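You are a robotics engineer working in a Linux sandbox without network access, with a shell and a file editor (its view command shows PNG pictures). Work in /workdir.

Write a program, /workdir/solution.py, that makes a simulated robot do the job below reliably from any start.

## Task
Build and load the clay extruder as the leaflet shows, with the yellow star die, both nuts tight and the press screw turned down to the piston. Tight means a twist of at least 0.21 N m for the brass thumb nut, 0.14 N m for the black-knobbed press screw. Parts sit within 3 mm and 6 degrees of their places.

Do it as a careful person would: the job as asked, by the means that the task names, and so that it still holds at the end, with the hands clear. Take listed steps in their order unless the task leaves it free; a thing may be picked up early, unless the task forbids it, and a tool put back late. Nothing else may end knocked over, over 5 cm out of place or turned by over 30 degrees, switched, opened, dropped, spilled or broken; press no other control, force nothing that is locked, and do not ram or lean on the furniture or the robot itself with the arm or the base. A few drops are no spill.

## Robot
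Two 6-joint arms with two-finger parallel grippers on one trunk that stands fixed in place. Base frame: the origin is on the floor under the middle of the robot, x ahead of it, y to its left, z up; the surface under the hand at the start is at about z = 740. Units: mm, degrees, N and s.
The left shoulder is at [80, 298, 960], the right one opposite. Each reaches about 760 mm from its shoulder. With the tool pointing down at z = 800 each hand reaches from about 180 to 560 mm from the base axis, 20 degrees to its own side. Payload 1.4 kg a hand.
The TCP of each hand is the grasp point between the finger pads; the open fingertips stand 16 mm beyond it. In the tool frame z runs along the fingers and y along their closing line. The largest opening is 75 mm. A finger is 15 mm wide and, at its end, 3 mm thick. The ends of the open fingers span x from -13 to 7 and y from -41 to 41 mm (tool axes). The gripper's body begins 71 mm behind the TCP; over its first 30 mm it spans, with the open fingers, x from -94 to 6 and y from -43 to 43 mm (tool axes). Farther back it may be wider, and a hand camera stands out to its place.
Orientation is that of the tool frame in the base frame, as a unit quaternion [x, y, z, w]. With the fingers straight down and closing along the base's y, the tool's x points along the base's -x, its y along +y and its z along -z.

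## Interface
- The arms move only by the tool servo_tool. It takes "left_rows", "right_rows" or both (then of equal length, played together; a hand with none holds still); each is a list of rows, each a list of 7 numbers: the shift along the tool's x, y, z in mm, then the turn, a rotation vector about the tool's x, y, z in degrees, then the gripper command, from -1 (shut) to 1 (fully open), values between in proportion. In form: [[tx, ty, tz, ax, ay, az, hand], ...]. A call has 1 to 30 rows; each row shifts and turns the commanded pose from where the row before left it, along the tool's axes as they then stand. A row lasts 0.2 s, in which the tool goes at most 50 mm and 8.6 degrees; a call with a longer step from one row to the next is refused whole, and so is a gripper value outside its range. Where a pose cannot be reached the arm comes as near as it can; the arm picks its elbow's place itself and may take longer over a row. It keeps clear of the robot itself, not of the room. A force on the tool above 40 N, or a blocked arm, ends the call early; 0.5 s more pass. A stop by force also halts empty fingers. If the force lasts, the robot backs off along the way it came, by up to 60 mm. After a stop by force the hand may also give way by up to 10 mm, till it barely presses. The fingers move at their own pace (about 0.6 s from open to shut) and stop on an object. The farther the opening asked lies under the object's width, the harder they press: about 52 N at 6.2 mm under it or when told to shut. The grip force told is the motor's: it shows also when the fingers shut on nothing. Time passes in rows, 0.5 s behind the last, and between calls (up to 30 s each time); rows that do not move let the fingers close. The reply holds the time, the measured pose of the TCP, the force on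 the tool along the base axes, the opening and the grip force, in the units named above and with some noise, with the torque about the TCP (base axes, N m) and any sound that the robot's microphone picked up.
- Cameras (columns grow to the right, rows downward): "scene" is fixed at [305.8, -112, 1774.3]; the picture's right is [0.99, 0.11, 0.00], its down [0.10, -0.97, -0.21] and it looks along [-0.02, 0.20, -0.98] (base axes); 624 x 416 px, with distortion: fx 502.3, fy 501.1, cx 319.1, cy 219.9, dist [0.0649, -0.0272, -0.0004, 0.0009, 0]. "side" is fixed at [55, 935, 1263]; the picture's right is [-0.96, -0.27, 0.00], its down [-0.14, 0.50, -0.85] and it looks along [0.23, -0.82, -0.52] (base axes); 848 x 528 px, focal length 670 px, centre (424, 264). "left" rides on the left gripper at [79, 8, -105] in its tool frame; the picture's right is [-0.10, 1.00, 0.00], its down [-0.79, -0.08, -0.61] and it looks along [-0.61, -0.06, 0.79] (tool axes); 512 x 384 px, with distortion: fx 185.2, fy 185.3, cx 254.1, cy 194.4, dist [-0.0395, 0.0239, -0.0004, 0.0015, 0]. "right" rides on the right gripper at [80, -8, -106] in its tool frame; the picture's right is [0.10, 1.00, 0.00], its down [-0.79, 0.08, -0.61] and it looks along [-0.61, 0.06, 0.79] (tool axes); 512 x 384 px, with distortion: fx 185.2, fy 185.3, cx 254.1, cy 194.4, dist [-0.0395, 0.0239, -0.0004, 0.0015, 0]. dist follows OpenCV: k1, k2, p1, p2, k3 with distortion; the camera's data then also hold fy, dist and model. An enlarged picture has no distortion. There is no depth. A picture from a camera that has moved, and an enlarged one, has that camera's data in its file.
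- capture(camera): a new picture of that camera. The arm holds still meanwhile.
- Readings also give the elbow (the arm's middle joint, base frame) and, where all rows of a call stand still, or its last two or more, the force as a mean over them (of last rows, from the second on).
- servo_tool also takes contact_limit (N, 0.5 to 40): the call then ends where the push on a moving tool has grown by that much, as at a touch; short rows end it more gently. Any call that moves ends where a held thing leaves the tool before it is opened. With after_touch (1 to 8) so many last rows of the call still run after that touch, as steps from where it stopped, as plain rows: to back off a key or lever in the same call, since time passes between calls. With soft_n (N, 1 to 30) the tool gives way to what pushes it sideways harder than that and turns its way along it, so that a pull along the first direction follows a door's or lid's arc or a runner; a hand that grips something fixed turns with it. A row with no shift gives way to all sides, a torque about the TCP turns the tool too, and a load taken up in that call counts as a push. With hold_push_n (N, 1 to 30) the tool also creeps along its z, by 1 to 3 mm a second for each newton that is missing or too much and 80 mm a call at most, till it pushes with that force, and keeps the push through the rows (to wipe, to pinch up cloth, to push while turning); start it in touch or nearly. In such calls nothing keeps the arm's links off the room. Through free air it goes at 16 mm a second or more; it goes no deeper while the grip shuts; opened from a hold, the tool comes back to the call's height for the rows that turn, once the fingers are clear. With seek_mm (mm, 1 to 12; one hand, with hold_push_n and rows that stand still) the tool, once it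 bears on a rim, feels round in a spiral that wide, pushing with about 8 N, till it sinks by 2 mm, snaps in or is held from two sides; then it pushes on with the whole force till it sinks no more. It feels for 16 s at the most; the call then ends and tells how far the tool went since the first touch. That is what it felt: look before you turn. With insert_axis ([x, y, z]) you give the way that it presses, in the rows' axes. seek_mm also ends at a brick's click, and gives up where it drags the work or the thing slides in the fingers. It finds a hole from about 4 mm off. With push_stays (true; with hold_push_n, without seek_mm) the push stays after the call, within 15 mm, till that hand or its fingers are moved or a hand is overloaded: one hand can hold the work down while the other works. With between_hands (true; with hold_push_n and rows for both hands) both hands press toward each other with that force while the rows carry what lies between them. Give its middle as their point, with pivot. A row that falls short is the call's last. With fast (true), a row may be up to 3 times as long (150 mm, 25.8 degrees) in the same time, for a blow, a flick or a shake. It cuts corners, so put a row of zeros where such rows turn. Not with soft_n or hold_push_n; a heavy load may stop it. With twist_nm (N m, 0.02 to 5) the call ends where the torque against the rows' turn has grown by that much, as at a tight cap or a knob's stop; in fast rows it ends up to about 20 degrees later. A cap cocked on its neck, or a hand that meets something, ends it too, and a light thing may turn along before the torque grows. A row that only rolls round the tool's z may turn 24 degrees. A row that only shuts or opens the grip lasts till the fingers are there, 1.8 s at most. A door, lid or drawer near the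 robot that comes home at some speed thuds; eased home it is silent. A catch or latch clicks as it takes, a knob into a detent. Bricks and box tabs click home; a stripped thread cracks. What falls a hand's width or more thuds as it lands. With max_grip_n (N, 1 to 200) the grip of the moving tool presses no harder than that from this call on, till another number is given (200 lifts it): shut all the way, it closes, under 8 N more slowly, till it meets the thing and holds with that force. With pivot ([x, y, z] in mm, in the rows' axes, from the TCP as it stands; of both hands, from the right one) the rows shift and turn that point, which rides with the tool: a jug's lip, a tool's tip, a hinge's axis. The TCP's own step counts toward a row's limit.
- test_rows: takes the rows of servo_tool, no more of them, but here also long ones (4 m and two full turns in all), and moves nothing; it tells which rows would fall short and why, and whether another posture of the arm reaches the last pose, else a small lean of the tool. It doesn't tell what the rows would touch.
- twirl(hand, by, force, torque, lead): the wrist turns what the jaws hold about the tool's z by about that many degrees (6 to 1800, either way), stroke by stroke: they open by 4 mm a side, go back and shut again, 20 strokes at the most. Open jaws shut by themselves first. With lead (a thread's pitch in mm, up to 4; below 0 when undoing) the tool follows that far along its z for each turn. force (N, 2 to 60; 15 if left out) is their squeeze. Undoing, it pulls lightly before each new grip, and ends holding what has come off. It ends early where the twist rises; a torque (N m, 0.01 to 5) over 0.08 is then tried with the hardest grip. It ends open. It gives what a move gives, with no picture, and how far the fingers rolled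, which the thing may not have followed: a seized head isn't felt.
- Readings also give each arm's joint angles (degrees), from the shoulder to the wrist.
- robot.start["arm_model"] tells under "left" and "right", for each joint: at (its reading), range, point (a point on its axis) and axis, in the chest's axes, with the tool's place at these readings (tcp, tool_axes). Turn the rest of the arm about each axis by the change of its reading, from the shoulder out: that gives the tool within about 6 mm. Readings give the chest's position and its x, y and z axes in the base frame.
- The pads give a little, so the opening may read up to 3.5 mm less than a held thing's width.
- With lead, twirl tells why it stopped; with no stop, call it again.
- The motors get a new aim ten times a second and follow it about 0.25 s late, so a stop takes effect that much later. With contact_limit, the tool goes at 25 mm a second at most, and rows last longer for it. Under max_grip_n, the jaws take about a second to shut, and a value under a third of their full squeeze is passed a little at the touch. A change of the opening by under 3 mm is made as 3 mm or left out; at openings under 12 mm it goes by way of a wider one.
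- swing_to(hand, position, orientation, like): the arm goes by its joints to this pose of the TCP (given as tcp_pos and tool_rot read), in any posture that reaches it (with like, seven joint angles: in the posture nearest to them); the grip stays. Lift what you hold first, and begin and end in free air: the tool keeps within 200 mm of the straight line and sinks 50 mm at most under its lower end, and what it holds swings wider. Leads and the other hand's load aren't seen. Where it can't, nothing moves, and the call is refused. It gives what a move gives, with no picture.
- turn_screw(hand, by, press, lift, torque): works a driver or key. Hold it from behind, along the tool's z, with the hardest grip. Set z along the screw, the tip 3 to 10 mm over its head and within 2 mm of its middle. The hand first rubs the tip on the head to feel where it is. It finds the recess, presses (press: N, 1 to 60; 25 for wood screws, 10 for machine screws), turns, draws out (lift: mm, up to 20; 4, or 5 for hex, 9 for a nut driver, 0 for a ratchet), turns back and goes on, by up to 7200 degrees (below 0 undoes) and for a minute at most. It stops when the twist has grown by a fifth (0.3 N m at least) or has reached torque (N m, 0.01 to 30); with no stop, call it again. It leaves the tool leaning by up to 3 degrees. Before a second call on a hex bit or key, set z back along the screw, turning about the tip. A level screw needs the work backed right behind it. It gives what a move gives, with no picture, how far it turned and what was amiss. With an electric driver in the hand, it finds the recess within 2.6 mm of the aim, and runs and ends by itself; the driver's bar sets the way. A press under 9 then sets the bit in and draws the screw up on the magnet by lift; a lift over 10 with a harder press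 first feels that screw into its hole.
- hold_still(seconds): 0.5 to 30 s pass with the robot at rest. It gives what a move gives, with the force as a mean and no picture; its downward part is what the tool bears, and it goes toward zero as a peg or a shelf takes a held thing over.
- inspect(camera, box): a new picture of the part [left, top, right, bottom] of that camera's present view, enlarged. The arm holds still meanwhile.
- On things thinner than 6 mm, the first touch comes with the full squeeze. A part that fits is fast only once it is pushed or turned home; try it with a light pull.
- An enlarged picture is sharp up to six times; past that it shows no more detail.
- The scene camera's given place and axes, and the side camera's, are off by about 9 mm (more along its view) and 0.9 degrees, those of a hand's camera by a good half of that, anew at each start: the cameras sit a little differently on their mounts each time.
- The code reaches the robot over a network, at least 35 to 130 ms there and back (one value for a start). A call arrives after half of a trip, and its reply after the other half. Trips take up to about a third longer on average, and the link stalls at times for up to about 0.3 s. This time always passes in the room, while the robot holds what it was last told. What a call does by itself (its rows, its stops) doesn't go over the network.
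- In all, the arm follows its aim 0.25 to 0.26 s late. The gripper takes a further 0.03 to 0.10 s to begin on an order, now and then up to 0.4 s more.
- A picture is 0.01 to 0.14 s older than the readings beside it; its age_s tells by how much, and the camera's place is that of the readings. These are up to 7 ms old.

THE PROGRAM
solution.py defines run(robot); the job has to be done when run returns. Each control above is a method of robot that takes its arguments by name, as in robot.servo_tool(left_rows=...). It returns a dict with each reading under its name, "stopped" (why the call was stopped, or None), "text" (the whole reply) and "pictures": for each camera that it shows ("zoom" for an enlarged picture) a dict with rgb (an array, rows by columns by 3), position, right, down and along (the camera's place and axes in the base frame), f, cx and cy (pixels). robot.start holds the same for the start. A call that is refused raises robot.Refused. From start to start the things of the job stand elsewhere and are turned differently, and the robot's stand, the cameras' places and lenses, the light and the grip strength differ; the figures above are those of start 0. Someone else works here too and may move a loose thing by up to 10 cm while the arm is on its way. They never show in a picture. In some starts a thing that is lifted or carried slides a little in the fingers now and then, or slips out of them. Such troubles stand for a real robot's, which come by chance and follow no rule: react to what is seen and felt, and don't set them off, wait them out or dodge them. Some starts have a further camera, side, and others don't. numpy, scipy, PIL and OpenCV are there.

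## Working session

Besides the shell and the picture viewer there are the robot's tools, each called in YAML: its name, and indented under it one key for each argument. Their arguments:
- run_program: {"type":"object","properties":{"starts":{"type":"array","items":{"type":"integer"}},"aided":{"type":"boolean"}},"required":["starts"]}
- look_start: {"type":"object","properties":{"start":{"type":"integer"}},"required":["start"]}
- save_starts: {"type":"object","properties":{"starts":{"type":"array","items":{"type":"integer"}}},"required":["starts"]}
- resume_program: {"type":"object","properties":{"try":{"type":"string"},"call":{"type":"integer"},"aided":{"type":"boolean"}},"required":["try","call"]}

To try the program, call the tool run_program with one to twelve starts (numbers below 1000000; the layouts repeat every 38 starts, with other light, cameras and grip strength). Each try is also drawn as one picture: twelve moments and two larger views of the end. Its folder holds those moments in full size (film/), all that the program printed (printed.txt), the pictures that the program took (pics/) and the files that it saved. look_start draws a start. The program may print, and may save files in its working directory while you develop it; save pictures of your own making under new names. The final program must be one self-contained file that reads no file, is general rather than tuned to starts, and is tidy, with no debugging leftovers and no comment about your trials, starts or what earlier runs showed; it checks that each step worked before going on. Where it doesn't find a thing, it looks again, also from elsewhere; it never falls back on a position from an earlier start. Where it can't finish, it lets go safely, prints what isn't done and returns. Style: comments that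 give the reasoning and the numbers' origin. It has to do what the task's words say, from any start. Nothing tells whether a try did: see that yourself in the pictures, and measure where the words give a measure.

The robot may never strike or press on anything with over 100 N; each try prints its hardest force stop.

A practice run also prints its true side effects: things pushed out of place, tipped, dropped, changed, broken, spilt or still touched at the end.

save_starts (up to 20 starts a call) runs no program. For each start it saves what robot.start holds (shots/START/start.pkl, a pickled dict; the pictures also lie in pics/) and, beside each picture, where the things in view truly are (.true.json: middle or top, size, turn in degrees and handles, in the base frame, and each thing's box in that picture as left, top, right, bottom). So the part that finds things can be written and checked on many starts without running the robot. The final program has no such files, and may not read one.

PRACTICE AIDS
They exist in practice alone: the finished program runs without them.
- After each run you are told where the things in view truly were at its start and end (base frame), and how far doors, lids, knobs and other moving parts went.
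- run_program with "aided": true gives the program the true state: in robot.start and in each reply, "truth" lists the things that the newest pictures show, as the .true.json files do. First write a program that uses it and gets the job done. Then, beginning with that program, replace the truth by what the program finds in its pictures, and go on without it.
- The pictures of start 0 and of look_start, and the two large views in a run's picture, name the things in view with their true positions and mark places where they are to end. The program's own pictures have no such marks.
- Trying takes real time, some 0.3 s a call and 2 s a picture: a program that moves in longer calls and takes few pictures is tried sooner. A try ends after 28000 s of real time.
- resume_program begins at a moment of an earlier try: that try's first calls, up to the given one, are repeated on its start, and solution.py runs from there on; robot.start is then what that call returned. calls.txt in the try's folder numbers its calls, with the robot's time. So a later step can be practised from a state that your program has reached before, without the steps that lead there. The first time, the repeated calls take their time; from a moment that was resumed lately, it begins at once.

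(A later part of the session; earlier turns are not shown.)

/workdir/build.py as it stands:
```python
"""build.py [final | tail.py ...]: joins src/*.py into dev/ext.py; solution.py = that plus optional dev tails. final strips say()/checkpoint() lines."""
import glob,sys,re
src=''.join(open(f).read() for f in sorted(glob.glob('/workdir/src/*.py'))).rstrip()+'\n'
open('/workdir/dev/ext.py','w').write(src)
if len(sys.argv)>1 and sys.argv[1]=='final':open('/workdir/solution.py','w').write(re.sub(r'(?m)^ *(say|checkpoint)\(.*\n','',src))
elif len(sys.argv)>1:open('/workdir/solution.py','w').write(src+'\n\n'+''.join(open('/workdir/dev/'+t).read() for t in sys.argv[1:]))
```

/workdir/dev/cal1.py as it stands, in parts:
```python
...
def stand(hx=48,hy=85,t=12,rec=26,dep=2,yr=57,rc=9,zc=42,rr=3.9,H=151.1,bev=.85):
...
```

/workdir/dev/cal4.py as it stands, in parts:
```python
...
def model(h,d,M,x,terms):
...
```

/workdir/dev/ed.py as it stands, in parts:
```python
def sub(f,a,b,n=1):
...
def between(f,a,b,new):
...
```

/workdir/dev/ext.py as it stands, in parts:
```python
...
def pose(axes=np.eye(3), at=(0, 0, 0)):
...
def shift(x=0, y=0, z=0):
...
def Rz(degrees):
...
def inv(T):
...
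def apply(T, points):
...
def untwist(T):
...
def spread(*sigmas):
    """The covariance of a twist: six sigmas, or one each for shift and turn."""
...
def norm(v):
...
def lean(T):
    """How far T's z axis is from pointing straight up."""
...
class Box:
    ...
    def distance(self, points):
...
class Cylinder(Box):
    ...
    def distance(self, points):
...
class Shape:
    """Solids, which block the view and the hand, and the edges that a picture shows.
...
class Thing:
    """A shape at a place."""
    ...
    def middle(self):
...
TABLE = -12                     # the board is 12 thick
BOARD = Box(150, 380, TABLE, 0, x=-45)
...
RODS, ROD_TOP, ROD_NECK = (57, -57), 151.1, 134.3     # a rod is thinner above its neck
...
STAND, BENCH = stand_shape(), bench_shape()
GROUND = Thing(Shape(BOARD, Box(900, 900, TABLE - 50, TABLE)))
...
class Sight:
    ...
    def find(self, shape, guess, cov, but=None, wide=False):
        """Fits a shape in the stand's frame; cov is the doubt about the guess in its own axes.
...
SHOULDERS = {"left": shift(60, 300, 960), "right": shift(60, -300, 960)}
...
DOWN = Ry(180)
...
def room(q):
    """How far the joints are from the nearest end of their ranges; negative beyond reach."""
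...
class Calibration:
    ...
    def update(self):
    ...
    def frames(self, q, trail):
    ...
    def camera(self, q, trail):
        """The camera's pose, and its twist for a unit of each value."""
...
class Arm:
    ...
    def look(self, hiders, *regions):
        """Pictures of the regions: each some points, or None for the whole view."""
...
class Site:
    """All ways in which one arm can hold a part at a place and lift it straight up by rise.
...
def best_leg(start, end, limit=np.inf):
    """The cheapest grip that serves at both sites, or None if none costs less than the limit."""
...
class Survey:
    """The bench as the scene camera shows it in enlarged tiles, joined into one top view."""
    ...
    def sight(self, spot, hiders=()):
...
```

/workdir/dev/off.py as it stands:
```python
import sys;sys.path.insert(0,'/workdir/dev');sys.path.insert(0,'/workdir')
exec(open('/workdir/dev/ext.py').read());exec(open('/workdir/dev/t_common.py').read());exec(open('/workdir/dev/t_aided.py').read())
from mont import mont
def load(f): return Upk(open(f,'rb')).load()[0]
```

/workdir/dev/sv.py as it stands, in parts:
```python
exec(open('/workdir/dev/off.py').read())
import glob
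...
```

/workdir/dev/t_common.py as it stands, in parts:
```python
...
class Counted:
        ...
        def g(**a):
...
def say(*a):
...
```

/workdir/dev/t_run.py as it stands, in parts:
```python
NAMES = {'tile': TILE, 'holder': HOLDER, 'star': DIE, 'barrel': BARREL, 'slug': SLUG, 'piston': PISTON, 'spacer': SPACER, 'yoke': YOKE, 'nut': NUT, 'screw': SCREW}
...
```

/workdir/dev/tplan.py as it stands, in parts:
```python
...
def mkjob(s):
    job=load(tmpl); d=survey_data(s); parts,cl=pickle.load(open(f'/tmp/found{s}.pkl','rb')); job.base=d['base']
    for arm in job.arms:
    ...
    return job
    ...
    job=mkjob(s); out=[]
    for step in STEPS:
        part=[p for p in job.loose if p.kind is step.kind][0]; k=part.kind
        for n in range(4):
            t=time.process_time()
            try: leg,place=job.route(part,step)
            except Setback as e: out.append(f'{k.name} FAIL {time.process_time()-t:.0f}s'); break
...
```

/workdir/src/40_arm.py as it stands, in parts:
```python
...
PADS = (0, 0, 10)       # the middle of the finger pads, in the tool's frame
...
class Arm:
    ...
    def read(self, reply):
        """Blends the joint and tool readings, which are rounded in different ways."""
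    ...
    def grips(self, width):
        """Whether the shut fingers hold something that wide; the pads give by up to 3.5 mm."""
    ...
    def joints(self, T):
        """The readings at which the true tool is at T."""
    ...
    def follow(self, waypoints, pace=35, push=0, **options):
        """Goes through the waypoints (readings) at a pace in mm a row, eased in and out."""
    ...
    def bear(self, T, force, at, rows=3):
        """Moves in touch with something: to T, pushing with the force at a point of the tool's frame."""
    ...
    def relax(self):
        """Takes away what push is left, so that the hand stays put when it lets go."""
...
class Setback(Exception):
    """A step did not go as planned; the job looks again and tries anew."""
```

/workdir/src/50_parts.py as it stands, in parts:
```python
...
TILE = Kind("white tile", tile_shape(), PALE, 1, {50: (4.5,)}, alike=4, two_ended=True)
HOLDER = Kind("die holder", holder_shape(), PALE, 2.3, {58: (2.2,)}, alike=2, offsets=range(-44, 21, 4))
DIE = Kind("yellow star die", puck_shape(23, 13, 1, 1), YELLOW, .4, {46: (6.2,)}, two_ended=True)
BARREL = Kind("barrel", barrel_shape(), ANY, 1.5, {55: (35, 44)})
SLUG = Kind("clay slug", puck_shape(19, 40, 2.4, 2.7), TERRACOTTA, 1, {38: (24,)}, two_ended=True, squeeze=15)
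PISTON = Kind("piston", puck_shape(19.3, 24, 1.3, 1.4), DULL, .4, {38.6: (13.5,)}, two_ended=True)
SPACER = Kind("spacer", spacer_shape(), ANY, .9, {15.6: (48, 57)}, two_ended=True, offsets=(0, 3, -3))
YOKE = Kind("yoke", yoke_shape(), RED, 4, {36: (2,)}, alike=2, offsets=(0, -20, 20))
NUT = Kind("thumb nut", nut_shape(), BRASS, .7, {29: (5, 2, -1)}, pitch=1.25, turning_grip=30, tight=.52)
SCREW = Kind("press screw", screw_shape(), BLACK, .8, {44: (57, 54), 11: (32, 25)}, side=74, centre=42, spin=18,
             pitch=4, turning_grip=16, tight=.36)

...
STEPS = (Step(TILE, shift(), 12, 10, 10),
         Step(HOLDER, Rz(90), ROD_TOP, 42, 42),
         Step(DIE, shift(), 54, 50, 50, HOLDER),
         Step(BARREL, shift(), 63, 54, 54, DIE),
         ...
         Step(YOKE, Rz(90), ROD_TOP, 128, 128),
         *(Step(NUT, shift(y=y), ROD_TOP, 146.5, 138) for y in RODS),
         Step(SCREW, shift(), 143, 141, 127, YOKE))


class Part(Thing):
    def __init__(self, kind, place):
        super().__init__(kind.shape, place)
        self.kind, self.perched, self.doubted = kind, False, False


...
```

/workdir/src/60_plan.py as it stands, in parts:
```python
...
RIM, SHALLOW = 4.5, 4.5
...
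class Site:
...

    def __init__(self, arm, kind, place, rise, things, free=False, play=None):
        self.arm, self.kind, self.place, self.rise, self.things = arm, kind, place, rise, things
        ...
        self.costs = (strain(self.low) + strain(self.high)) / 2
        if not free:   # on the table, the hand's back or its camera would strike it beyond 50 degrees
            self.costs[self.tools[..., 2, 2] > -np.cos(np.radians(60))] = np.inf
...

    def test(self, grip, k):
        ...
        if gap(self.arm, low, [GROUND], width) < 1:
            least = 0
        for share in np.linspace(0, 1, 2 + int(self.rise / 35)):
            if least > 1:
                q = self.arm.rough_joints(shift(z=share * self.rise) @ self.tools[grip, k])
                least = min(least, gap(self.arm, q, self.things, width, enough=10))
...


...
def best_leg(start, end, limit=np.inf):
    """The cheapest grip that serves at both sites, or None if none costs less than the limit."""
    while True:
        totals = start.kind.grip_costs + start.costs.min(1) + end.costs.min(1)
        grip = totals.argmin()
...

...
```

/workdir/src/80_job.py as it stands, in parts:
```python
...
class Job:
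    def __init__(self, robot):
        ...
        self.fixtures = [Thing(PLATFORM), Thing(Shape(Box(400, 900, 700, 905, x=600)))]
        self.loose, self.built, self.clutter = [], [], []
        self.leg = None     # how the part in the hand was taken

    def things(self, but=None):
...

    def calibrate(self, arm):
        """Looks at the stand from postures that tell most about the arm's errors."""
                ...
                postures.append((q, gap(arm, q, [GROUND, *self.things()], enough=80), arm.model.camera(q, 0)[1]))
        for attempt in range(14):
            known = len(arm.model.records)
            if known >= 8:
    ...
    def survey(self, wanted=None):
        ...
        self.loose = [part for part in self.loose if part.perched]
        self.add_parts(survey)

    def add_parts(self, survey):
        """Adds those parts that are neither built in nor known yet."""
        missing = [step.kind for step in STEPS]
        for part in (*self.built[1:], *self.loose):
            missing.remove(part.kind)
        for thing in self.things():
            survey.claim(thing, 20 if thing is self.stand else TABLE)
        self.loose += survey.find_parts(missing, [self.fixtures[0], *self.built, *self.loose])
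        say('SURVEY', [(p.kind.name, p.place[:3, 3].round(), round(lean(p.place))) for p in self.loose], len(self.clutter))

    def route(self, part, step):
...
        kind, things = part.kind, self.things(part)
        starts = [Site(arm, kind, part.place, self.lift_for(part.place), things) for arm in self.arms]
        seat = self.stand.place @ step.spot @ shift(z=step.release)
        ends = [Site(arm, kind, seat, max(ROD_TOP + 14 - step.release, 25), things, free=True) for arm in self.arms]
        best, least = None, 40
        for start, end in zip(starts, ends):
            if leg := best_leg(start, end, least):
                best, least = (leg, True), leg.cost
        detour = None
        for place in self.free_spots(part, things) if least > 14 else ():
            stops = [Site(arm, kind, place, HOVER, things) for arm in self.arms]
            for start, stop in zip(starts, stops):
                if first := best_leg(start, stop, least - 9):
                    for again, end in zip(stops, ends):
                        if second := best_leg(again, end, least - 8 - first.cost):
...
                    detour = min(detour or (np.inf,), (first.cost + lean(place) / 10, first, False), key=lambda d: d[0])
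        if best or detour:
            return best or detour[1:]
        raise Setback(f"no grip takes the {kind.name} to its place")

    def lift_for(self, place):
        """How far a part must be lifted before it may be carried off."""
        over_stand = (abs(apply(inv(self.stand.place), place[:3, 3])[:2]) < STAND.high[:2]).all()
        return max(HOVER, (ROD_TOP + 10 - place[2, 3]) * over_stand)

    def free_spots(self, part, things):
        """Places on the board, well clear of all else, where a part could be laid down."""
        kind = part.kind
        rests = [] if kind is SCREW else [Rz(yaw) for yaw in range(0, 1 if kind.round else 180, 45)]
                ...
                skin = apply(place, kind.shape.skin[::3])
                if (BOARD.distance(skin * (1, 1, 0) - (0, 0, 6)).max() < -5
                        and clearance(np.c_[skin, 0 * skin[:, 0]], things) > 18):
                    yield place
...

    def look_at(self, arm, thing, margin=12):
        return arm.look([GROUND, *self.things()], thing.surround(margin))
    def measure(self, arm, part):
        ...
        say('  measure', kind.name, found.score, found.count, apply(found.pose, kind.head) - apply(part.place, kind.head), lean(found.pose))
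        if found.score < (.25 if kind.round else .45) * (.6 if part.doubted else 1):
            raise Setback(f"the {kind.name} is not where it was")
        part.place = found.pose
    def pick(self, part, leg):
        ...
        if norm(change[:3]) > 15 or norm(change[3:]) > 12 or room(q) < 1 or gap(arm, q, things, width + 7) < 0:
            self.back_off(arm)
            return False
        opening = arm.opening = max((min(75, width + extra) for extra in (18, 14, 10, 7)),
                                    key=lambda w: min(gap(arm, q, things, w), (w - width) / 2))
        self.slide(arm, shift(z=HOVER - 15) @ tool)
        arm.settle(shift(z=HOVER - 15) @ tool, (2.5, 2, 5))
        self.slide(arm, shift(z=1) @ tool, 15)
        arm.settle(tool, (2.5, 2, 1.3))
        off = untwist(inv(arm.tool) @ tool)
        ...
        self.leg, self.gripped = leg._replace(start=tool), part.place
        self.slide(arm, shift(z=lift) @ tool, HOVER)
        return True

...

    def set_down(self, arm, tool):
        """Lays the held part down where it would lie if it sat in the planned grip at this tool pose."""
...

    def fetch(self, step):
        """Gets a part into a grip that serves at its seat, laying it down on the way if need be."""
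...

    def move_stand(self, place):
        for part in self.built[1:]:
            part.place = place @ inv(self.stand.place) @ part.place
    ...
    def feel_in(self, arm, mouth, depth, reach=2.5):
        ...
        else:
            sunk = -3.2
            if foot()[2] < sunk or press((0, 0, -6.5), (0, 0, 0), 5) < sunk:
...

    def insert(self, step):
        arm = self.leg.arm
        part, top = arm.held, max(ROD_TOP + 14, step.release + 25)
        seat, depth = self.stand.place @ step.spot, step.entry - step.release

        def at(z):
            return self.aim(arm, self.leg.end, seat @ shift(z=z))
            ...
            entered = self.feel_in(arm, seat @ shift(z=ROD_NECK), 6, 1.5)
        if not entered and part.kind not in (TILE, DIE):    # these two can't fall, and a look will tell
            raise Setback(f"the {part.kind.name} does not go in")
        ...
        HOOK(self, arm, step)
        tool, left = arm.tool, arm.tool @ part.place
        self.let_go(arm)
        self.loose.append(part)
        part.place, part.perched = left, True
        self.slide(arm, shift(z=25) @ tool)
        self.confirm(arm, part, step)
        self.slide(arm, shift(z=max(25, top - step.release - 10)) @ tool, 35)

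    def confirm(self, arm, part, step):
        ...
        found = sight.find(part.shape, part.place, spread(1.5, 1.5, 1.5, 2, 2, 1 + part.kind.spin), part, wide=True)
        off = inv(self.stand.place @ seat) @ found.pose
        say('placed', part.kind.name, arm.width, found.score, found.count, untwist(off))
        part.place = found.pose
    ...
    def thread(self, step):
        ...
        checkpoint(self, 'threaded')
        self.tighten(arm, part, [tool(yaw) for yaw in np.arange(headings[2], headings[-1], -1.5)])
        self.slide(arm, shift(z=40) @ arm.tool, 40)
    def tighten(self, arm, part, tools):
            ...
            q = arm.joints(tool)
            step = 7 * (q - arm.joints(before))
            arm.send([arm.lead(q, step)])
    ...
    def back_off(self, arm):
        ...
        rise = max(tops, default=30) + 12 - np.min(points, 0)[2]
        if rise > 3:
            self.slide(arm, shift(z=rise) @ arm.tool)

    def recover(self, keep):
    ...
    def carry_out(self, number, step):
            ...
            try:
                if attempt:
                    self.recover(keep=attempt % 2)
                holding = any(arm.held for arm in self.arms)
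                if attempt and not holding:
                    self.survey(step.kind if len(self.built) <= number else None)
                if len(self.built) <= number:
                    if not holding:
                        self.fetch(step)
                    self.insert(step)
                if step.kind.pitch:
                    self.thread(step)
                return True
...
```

```bash
cd /workdir
python3 - <<'E'
exec(open('/workdir/dev/ed.py').read())
f='src/80_job.py'
sub('src/50_parts.py',"ROD_TOP, 146.5, 138)","ROD_TOP, 145.3, 138)")
sub('src/50_parts.py',"143, 141, 127, YOKE","143, 137.6, 127, YOKE")
sub('src/50_parts.py',"pitch=4, turning_grip=16","pitch=1.75, turning_grip=16")
sub('src/50_parts.py',"tight=.52","tight=.48")
sub('src/50_parts.py',"self.kind, self.perched, self.doubted = kind, False, False","self.kind, self.perched = kind, False       # perched: lying on what is built")
sub('src/60_plan.py',"free=False, play=None):","free=False, play=None, turns=0):")
sub('src/60_plan.py',"        if not free:","        self.turns = np.arange(turns + 1)\n        self.costs = np.mean([np.roll(self.costs, k, 1) for k in self.turns], 0)\n        if not free:")
sub('src/60_plan.py',"""            least = 0
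""","""            least = 0
        for q in self.low[grip, k - self.turns[1:]]:
            least = min(least, gap(self.arm, q, self.things, width, enough=10))
""")
sub(f,"things, free=True) for arm in self.arms]","things, free=True,\n                     turns=2 * bool(kind.pitch)) for arm in self.arms]")
sub(f,"sunk = -3.2","sunk = -3")
between(f,"        if not entered and part.kind not in","        tool, left =",'''        if part.kind.pitch:
            self.catch_thread(arm, seat)
        elif entered or depth < SHALLOW:    # in a shallow seat it can't fall, and a look will tell
            self.lower(arm, self.stand.place @ step.spot, step.release, 1.5 * (part.kind is not SLUG))
        else:
            raise Setback(f"the {part.kind.name} does not go in")
''')
sub(f,"    def insert(self, step):",'''    def catch_thread(self, arm, seat):
        """Turns the held part a little, since it would tip off if let go before. A light pull tests it."""
        part = arm.held
        axis = pose(seat[:3, :3], (arm.tool @ part.place)[:3, 3])
        tools = [axis @ Rz(-yaw) @ inv(axis) @ self.aim(arm, self.leg.end, axis) for yaw in range(5, 26, 5)]
        arm.follow([arm.joints(tool) for tool in tools], pace=10, push=2)
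        low = arm.tool[2, 3]
        arm.bear(shift(z=8.5) @ tools[-1], (0, 0, 0), PADS, 4)
        say('  pull', (inv(seat) @ axis)[:3, 3], arm.tool[2, 3] - low)
        if arm.tool[2, 3] > low + 3:
            raise Setback(f"the {part.kind.name} does not catch its thread")
        arm.bear(tools[-1], (0, 0, 0), PADS, 3)

    def insert(self, step):''')
sub(f,"""        if found.score < (.25 if kind.round else .45) * (.6 if part.doubted else 1):
""","""        # A poor fit may only be due to the light, if the scene camera has found the part there again.
        again = any(norm(part.middle - spot) < 6 for spot in self.doubted)
        if found.score < (.25 if kind.round else .45) * (.6 if again else 1):
            self.doubted.append(part.middle)
            self.loose.remove(part)
""")
sub(f,"self.loose, self.built, self.clutter = [], [], []","self.loose, self.built, self.clutter, self.doubted = [], [], [], []")
sub(f,"""        off = inv(self.stand.place @ seat) @ found.pose
""","""        if found.count > 20 and found.score < .4:
            askew = sight.find(part.shape, part.place, spread(4, 4, 3, 15, 15, 1 + part.kind.spin), part, wide=True)
            found = askew if askew.score > found.score + .1 else found
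        off = inv(self.stand.place @ seat) @ found.pose
""")
sub(f,"headings[-1], -1.5)","headings[-1], -1)")
sub(f,"step = 7 * (q","step = 10 * (q")
sub(f,"""        if rise > 3:
            self.slide(arm, shift(z=rise) @ arm.tool)
""","""        if rise > 3:
            self.lift(arm, rise)
""")
sub(f,"    def look_at(self","""    def lift(self, arm, rise):
        \"\"\"Takes the hand straight up. A short first stride tells if it is caught, before it drags anything.\"\"\"
        start = arm.tool
        for height in (12, rise) if rise > 14 else (12,):
            self.slide(arm, shift(z=height) @ start)
            if arm.tool[2, 3] < start[2, 3] + height - 8:
                arm.relax()
                raise Stuck(f"the {arm.name} hand is caught")

    def look_at(self""")
sub(f,"        self.slide(arm, shift(z=lift) @ tool, HOVER)\n        return True","        self.lift(arm, lift)\n        return True")
sub(f,"""            self.back_off(arm)
            if arm.held and not keep:""","""            try:
                self.back_off(arm)
            except Stuck:
                if not arm.held:
                    raise
                self.leave(arm)
                self.back_off(arm)
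            if arm.held and not keep:""")
sub(f,"""        tool, left = arm.tool, arm.tool @ part.place
        self.let_go(arm)
        self.loose.append(part)
        part.place, part.perched = left, True
""","""        tool = arm.tool
        self.leave(arm)
""")
sub(f,"    def set_down(self","""    def leave(self, arm):
        \"\"\"Lets the held part go where it is, on the stand.\"\"\"
        part, place = arm.held, arm.tool @ arm.held.place
        self.let_go(arm)
        part.place, part.perched = place, True
        self.loose.append(part)

    def set_down(self""")
open('src/40_arm.py','a').write('''

class Stuck(Setback):
    """The hand or its load does not come free."""
''')
sub('dev/tplan.py',"try: leg,place=job.route(part,step)","try: leg,direct=job.route(part,step); place=None if direct else leg.end@inv(k.grips[leg.grip])")
sub('dev/tplan.py',"job.base=d['base']","job.base=d['base']; job.clutter=[]")
sub('dev/off.py',";exec(open('/workdir/dev/t_aided.py').read())",";NAMES = {'tile': TILE, 'holder': HOLDER, 'star': DIE, 'barrel': BARREL, 'slug': SLUG, 'piston': PISTON, 'spacer': SPACER, 'yoke': YOKE, 'nut': NUT, 'screw': SCREW}")
E
python3 build.py t_common.py t_run.py; ls /tmp/found*.pkl | wc -l; python3 dev/tplan.py 7 11 14 10 18 3
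```

```text
16
{'white tile': 33, 'die holder': 424, 'yellow star die': 33, 'barrel': 66, 'clay slug': 33, 'piston': 33, 'spacer': 198, 'yoke': 76, 'thumb nut': 99, 'press screw': 88}
7 [533.  45.] holder l c0 w58 t0 ->[-80. 270.] l0 1s | holder l c0 w58 t8 ->[-80. 270.] l0 1s | holder l c0 w58 t8 ->[-80. 270.] l0 1s | holder l c0 w58 t8 ->[-80. 270.] l0 1s
11 [494.  73.] press screw FAIL 2s
14 [509. 116.] screw r c11 w44 t97 0s
10 [430. -44.] screw r c14 w44 t90 0s
18 [431. 209.] holder l c0 w58 t0 ->[-120.  270.] l0 1s | holder l c3 w58 t30 1s | screw r c11 w44 t97 0s
3 [452. 104.] screw r c12 w11 t105 ->[-164.   46.] l74 2s | screw l c1 w44 t30 0s
```

```bash
cd /workdir; python3 - <<'E'
import json,glob
out={}
for f in sorted(glob.glob('shots/*/pics/*.true.json')):
    s=int(f.split('/')[1]); d=json.load(open(f)); d=d if isinstance(d,list) else d.get('things',d)
    for t in d:
        if 'extruder stand' in t['name']: out[s]=(t['centre'][:2],t['yaw'])
print(sorted(out.items()))
E
cat > dev/tmap.py <<'E'
exec(open('/workdir/dev/tplan.py').read().split("if __name__")[0])
job=mkjob(7); k=HOLDER
ok=np.array([untwist(g@DOWN)[4] for g in k.grips]); ok=(ok>=-46)&(ok<=31)
for rel in (42,55,70):
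  print('release',rel)
  for X in (483,533,545,560):
    row=[]
    for Y in (-60,-30,0,45,70,120):
        job.base=shift(-X,-Y,-752)
        best=None
        for arm in job.arms:
            arm.model.given_shoulder=job.base@SHOULDERS[arm.name]; arm.model.update()
            site=Site(arm,k,Rz(90)@shift(z=rel),163-rel,[job.stand],free=True); site.costs[~ok]=np.inf
            leg=best_leg(site,site)
            if leg and (best is None or leg.cost<best.cost): best=leg
        row.append('   --        ' if best is None else f"{best.arm.name[0]} c{best.cost:3.0f} t{-untwist(k.grips[best.grip]@DOWN)[4]:3.0f} x{apply(k.grips[best.grip],PADS)[0]:3.0f}")
    print(X,' | '.join(row))
E
python3 dev/tmap.py
```

```text
[(0, ([383.0, 120.0], -90.0)), (1, ([483.0, 20.0], -90.0)), (2, ([483.0, 120.0], -90.0)), (3, ([433.0, 70.0], -90.0)), (4, ([433.0, 70.0], -90.0)), (5, ([533.0, 70.0], -90.0)), (8, ([433.0, 70.0], -90.0)), (9, ([433.0, 120.0], -90.0)), (10, ([433.0, -30.0], -90.0)), (11, ([483.0, 70.0], -90.0)), (12, ([433.0, 70.0], -90.0)), (13, ([433.0, 20.0], -90.0)), (14, ([533.0, 120.0], -90.0)), (15, ([433.0, 20.0], -90.0)), (16, ([533.0, 170.0], -90.0)), (17, ([433.0, -30.0], -90.0)), (18, ([433.0, 170.0], -90.0)), (19, ([433.0, 120.0], -90.0))]
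{'white tile': 33, 'die holder': 424, 'yellow star die': 33, 'barrel': 66, 'clay slug': 33, 'piston': 33, 'spacer': 198, 'yoke': 76, 'thumb nut': 99, 'press screw': 88}
release 42
483 r c  5 t 30 x  4 | r c  5 t 30 x  4 | l c  6 t 30 x  4 | l c  5 t 30 x  4 | l c  5 t 30 x  4 | l c  5 t 30 x  4
533 r c 16 t 38 x 12 |    --         |    --         |    --         | l c 15 t 38 x 12 | l c  9 t 30 x  4
545    --         |    --         |    --         |    --         |    --         | l c 16 t 38 x 12
560    --         |    --         |    --         |    --         |    --         |    --        
release 55
483 r c  2 t 23 x  0 | r c  2 t 23 x  0 | l c  3 t 30 x  8 | l c  2 t 23 x  0 | l c  1 t 23 x  0 | l c  1 t 23 x  0
533 r c  8 t 38 x 16 | r c 12 t 45 x 20 | r c 16 t 45 x 20 | l c 12 t 45 x 20 | l c  7 t 38 x 16 | l c  5 t 38 x 16
545 r c 13 t 45 x 20 |    --         |    --         | l c 15 t 45 x 20 | l c 13 t 45 x 20 | l c  8 t 38 x 16
560    --         |    --         |    --         |    --         |    --         |    --        
release 70
483 r c  2 t 23 x  0 | r c  2 t 30 x  8 | r c  3 t 30 x  8 | l c  2 t 23 x  0 | l c  1 t 23 x  0 | l c  1 t 15 x  0
533 r c  7 t 45 x-44 | r c  7 t 45 x-44 | l c  7 t 45 x-44 | l c  7 t 45 x-44 | l c  7 t 38 x 20 | l c  5 t 38 x 20
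545 r c  7 t 45 x-44 | r c  8 t 45 x-44 | l c  8 t 45 x-44 | l c  8 t 45 x-44 | l c  8 t 45 x-44 | l c  8 t 38 x 20
560    --         |    --         |    --         |    --         |    --         |    --        
```

```bash
cd /workdir; python3 - <<'E'
exec(open('/workdir/dev/ed.py').read())
f='src/80_job.py'
between(f,"    def route(self, part, step):","    def lift_for(",'''    def route(self, part, step):
        """The first leg of the cheapest way to the seat, and whether it is the only one."""
        kind, things = part.kind, self.things(part)
        starts = [Site(arm, kind, part.place, self.lift_for(part.place), things) for arm in self.arms]
        ends = []
        # At the end of the arms' reach no grip clears the rods all the way, and the holder must slide the rest.
        for arm, early in product(self.arms, (0, 14, 28) if kind is HOLDER else (0,)):
            height = step.release + early
            ends.append(Site(arm, kind, self.stand.place @ step.spot @ shift(z=height), max(ROD_TOP + 12 - height, 25),
                             things, free=True, turns=2 * bool(kind.pitch)))
            ends[-1].costs += early / 3
        best, least = None, 40
        for start, end in product(starts, ends):
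            if leg := best_leg(start, end, least):
                best, least = (leg, True), leg.cost
        detour = None
        for place in self.free_spots(part, things) if least > 14 else ():
            stops = [Site(arm, kind, place, HOVER, things) for arm in self.arms]
            for start, stop in zip(starts, stops):
                if first := best_leg(start, stop, least - 9):
                    for again, end in product(stops, ends):
                        if second := best_leg(again, end, least - 8 - first.cost):
                            best, least = (first, False), first.cost + second.cost + 8
                    if lean(part.place) > 45:       # a tipped part may need a third leg
                        detour = min(detour or (np.inf,), (first.cost + lean(place) / 10, first, False),
                                     key=lambda way: way[0])
        if best or detour:
            return best or detour[1:]
        raise Setback(f"no grip takes the {kind.name} to its place")

''')
sub('src/60_plan.py',"    while True:\n        totals = start.kind","    while start.arm is end.arm:\n        totals = start.kind")
sub('src/50_parts.py',"range(-44, 21, 4)","range(-48, 29, 4)")
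sub(f,"        seat, depth = self.stand.place @ step.spot, step.entry - step.release\n","        seat, depth = self.stand.place @ step.spot, step.entry - step.release\n        release = (inv(seat) @ self.leg.end @ inv(part.kind.grips[self.leg.grip]))[2, 3]\n")
sub(f,"step.spot, step.release, 1.5 * (part.kind is not SLUG))","step.spot, release, 1.5 * (release < step.seat + 3))")
sub(f,"max(ROD_TOP + 14, step.release + 25)","max(ROD_TOP + 12, step.release + 25)")
sub(f,"top - step.release - 10","top - release - 10")
sub(f,"""    def move_stand(self, place):
""","""    def move_stand(self, place):
""")
E
python3 build.py; cat > /tmp/t.py <<'E'
exec(open('/workdir/dev/tplan.py').read().split("if __name__")[0])
job=mkjob(11)
for p in job.loose+job.fixtures: print(getattr(getattr(p,'kind',0),'name',''),p.middle.round(),round(lean(p.place)), p.place[:3,2].round(2))
part=[p for p in job.loose if p.kind is SCREW][0]; job.loose=[part]
for arm in job.arms:
    print(arm.model.shoulder[:3,3]); s=Site(arm,SCREW,part.place,45,job.things(part)); print(np.isfinite(s.costs).sum())
    rows=[]
    for g,k in zip(*np.where(np.isfinite(s.costs))):
        q=s.low[g,k]; w=s.widths[g]
        rows.append((min(gap(arm,q,[GROUND],w),gap(arm,q,s.things,w)),gap(arm,q,[GROUND],w),g,k,w,untwist(SCREW.grips[g]@DOWN)[4],s.costs[g,k]))
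    for r in sorted(rows,reverse=True)[:6]: print(np.array(r))
E
python3 /tmp/t.py; python3 dev/tplan.py 7; python3 dev/tsv.py 11 >/dev/null
```

```text
{'white tile': 33, 'die holder': 501, 'yellow star die': 33, 'barrel': 66, 'clay slug': 33, 'piston': 33, 'spacer': 198, 'yoke': 76, 'thumb nut': 99, 'press screw': 88}
die holder [-66. 387.   3.] 16 [-0.01  0.27  0.96]
yoke [ -60. -215.    8.] 0 [ 0. -0.  1.]
barrel [-40. 165.  30.] 0 [-0.01  0.    1.  ]
spacer [ 55. 161.  37.] 0 [0. 0. 1.]
spacer [ 55. 231.  37.] 0 [-0.  0.  1.]
white tile [-107.   88.    6.] 0 [-0.01 -0.    1.  ]
clay slug [-84. 254.  20.] 0 [-0. -0.  1.]
yellow star die [  48. -143.    7.] 0 [-0.01  0.    1.  ]
piston [ 72. 304.  12.] 0 [0. 0. 1.]
thumb nut [  33. -277.    8.] 0 [-0. -0.  1.]
thumb nut [-139. -359.    8.] 0 [0. 0. 1.]
press screw [88. 61. 14.] 75 [0.54 0.8  0.26]
 [  45. -200.   15.] 0 [0. 0. 1.]
 [-454.  -73.   74.] 0 [0. 0. 1.]
 [ 172. -477.   54.] 0 [0. 0. 1.]
 [-145.    6.    6.] 0 [0. 0. 1.]
 [-145. -155.    6.] 0 [0. 0. 1.]
 [257. -63. 119.] 60 [-0.86 -0.1   0.49]
[-433.83  226.83  208.  ]
177
[13.14 13.14  7.   12.   51.   97.5   4.71]
[  7.59   7.59  56.    23.    51.   -90.     0.34]
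[  7.07   7.07  58.    23.    51.   -97.5    0.44]
[  6.82   6.82  57.    23.    51.   -90.     0.34]
[   6.64    6.68   60.     23.     51.   -105.      0.61]
[  6.3    6.3   59.    23.    51.   -97.5    0.44]
[-434.52 -373.17  208.  ]
4
[ -26.71    0.22   87.     22.     18.   -120.      0.65]
[ -28.38    4.03   86.     23.     18.   -120.      4.29]
[ -29.41    2.23   87.     23.     18.   -120.      1.19]
[ -32.22    2.01   86.     22.     18.   -120.      1.12]
{'white tile': 33, 'die holder': 501, 'yellow star die': 33, 'barrel': 66, 'clay slug': 33, 'piston': 33, 'spacer': 198, 'yoke': 76, 'thumb nut': 99, 'press screw': 88}
7 [533.  45.] holder l c13 w58 t45 1s
```

View /tmp/sv11.png

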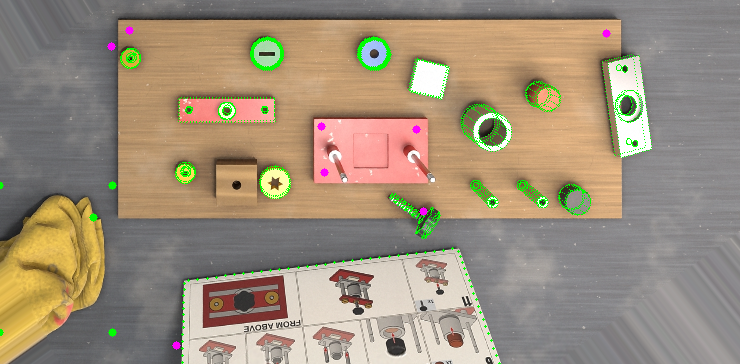

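```bash
cd /workdir; python3 - <<'E'
exec(open('/workdir/dev/ed.py').read())
f='src/80_job.py'
between(f,"    def calibrate(self, arm):","        for attempt in range(14):",'''    def lookouts(self, arm, points):
        """Random postures from which the hand's camera sees all the points, each with the room round it."""
        toward = apply(inv(arm.model.shoulder), points.mean(0))
        middle = np.array([np.degrees(np.arctan2(toward[1], toward[0])), 30, 10, -17, 0, 0])
        for q in middle + np.random.default_rng(1).uniform(-1, 1, (2500, 6)) * (35, 40, 45, 33, 30, 80):
            q[3] -= q[1] + q[2]     # drawn as the hand's pitch
            seen = apply(inv(arm.model.frames(q, 0)[6] @ arm.model.mount), points)
            # The hand camera sees 54 degrees to the sides and 46 up; the fingers fill its lower part.
            if (room(q) > 10 and (abs(seen[:, 0]) < seen[:, 2]).all() and norm(seen.mean(0)) < 520
                    and (abs(seen[:, 1] + .25 * seen[:, 2]) < .6 * seen[:, 2]).all()):
                yield q, gap(arm, q, [GROUND, *self.things()], enough=80)

    def calibrate(self, arm):
        """Looks at the stand from postures that tell most about the arm's errors."""
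        self.only(arm)
        postures = [(q, room_left, arm.model.camera(q, 0)[1]) for q, room_left in self.lookouts(arm, STAND.corners)]
''')
sub(f,"        for attempt in range(14):\n","        for _ in range(min(14, len(postures))):\n")
sub(f,"""        self.add_parts(survey)

""","""        self.add_parts(survey)
        for x, y in product((-90, 130), (0, 200, -200, 400, -400)):
            if wanted is None or any(part.kind is wanted for part in self.loose):
                return
            self.look_round(self.arms[y < 0], x, y)

    def look_round(self, arm, x, y):
        \"\"\"Seeks the missing parts about a spot, with a hand's camera from as straight above as may be.\"\"\"
        region = Shape(Box(100, 100, TABLE, 0, x, y)).corners
        postures = [q for q, room_left in self.lookouts(arm, region) if room_left > 40]
        if postures:
            self.only(arm)
            self.travel(arm, min(postures, key=lambda q: norm(arm.model.camera(q, 0)[0][:3, 3] - (x, y, 300))))
            quarters = [(region + corner * (1, 1, 0) + (0, 0, 20)) / 2 for corner in region[region[:, 2] == 0]]
            sight = arm.look([], None, *quarters)
            self.add_parts(Survey(sight.views, sight.camera, self.stand))

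""")
between(f,"    def route(self, part, step):","        ends = []",'''    def stack_before(self, step):
        """The parts of all earlier steps, at their seats."""
        number = next(n for n, other in enumerate(STEPS) if other is step)
        return [Thing(s.kind.shape, self.stand.place @ s.spot @ shift(z=s.seat)) for s in STEPS[:number]]

    def route(self, part, step, aside=False):
        """The first leg of the cheapest way to the seat and whether it is the only one, or None.

        A part that is only moved aside for now must stay within reach when its step comes.
        """
        kind, things = part.kind, self.things(part)
        starts = [Site(arm, kind, part.place, self.lift_for(part.place), things) for arm in self.arms]
        things += self.stack_before(step) if aside else []
''')
sub(f,"        starts = [Site(arm, kind, part.place, self.lift_for(part.place), things) for arm in self.arms]\n        things += self.stack_before(step) if aside else []","        starts = [Site(arm, kind, part.place, self.lift_for(part.place), things) for arm in self.arms]\n        things = things + (self.stack_before(step) if aside else [])")
sub(f,"for start, end in product(starts, ends):","for start, end in () if aside else product(starts, ends):")
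sub(f,"""        if best or detour:
            return best or detour[1:]
        raise Setback(f"no grip takes the {kind.name} to its place")
""","""        return best or (detour and detour[1:])
""")
sub(f,"if (BOARD.distance(skin * (1, 1, 0) - (0, 0, 6)).max() < -5\n","if (BOARD.distance(skin * (1, 1, 0) - (0, 0, 6)).max() < -5 and norm(place[:3, 3] - part.place[:3, 3]) > 60\n")
between(f,"    def fetch(self, step):","    def move_stand(",'''    def take(self, part, step, aside=False):
        """Makes one leg with the part or, if others bar the way, moves the nearest of those aside.
        Tells whether the part is now held in a grip that serves at its seat."""
        for other in sorted(self.loose, key=lambda other: norm(other.middle - part.middle))[:4]:
            way = self.route(part, step, aside) if other is part else self.route(other, LAST_STEP[other.kind], True)
            if way:
                leg, direct = way
                say('ROUTE', other.kind.name, leg.arm.name, leg.cost, other.kind.widths[leg.grip], untwist(other.kind.grips[leg.grip] @ DOWN), leg.end[:3, 3], direct)
                if not self.pick(other, leg):
                    return False
                if not direct:
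                    self.set_down(leg.arm, leg.end)
                return direct
        raise Setback(f"no grip takes the {part.kind.name} to its place")

    def hemmed_in(self, part):
        """Whether the stack will have grown in the way of every easy grip when the part is due."""
        things = [*self.fixtures, *self.clutter, self.stand, *self.stack_before(LAST_STEP[part.kind])]
        sites = [Site(arm, part.kind, part.place, HOVER, things) for arm in self.arms]
        return norm((part.middle - self.stand.middle)[:2]) < 220 and not any(best_leg(s, s, 14) for s in sites)

    def clear_ahead(self, step):
        for part in [part for part in self.loose if part.kind is not step.kind]:
            for _ in range(3):
                if self.hemmed_in(part):
                    self.take(part, LAST_STEP[part.kind], aside=True)

    def fetch(self, step):
        """Gets a part into a grip that serves at its seat, laying it down on the way if need be."""
        for _ in range(7):
            parts = [part for part in self.loose if part.kind is step.kind]
            if not parts:
                raise Setback(f"the {step.kind.name} is not to be seen")
            if self.take(min(parts, key=lambda part: norm(part.place[:3, 3] - step.spot[:3, 3])), step):
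                return
        raise Setback(f"the {step.kind.name} does not come into a good grip")

''')
sub(f,"""                if attempt:
                    self.recover(keep=attempt % 2)
""","""                if attempt:
                    self.recover(keep=attempt % 2 and self.inserting)
                elif number == 1:
                    self.clear_ahead(step)
""")
sub(f,"""                    if not holding:
                        self.fetch(step)
""","""                    if not holding:
                        self.inserting = False
                        self.fetch(step)
                    self.inserting = True
""")
sub(f,"        self.leg = None     # how the part in the hand was taken\n","        self.leg, self.inserting = None, False     # how the part in the hand was taken\n")
sub('src/50_parts.py',"\n\nclass Part(Thing)","LAST_STEP = {step.kind: step for step in STEPS}\n\n\nclass Part(Thing)")
sub('dev/tplan.py',"try: leg,direct=job.route(part,step); place","try: leg,direct=job.route(part,step) or (_ for _ in ()).throw(Setback()); place")
sub('dev/tplan.py',"    for step in STEPS:\n","""    for part in job.loose:
        if job.hemmed_in(part):
            way=job.route(part,LAST_STEP[part.kind],True); out.append(f'HEMMED {part.kind.name} {way and round(way[0].cost)}')
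            if way: part.place=way[0].end@inv(part.kind.grips[way[0].grip])
    for step in STEPS:
""")
E
python3 build.py t_common.py t_run.py; python3 dev/tplan.py
```

```text
{'white tile': 33, 'die holder': 501, 'yellow star die': 33, 'barrel': 66, 'clay slug': 33, 'piston': 33, 'spacer': 198, 'yoke': 76, 'thumb nut': 99, 'press screw': 88}
0 [387. 126.] 
1 [467.  21.] 
2 [465. 142.] 
3 [452. 104.] screw r c12 w11 t105 ->[-164.   46.] l74 2s | screw l c1 w44 t30 0s
4 [408.  64.] screw r c10 w44 t-82 ->[-160. -208.] l74 2s | screw r c2 w44 t30 0s
5 [528.  59.] yoke r c1 w36 t0 ->[-120. -270.] l0 0s | yoke l c4 w36 t38 0s | screw r c13 w11 t105 ->[-164.  106.] l74 2s | screw l c2 w44 t38 0s
6 [530.  51.] holder l c11 w58 t38 1s | yoke r c1 w36 t8 ->[-120. -270.] l0 0s | yoke l c4 w36 t38 0s
7 [533.  45.] holder l c13 w58 t45 1s
10 [430. -44.] screw r c14 w44 t90 0s
11 [494.  73.] HEMMED press screw 9
13 [427.  12.] 
14 [509. 116.] screw r c11 w44 t97 0s
15 [414.  20.] HEMMED press screw 12 | nut r c10 w29 t97 ->[-127.   83.] l90 3s | nut l c3 w29 t53 0s
16 [530. 153.] 
18 [431. 209.] holder l c12 w58 t15 1s | screw r c11 w44 t97 0s
19 [436. 108.] holder l c13 w58 t8 1s
```

```bash
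cd /workdir && ls && wc -l src/*.py && cat build.py
```

```text
build.py
dev
pics
runs
shots
solution.py
src
start0
tl.py
    18 src/00_head.py
    84 src/10_poses.py
   257 src/20_shapes.py
   187 src/30_vision.py
   317 src/40_arm.py
    66 src/45_hand.py
   200 src/50_parts.py
   114 src/60_plan.py
   162 src/70_scene.py
   660 src/80_job.py
    13 src/90_run.py
  2078 total
"""build.py [final | tail.py ...]: joins src/*.py into dev/ext.py; solution.py = that plus optional dev tails. final strips say()/checkpoint() lines."""
import glob,sys,re
src=''.join(open(f).read() for f in sorted(glob.glob('/workdir/src/*.py'))).rstrip()+'\n'
open('/workdir/dev/ext.py','w').write(src)
if len(sys.argv)>1 and sys.argv[1]=='final':open('/workdir/solution.py','w').write(re.sub(r'(?m)^ *(say|checkpoint)\(.*\n','',src))
elif len(sys.argv)>1:open('/workdir/solution.py','w').write(src+'\n\n'+''.join(open('/workdir/dev/'+t).read() for t in sys.argv[1:]))
```

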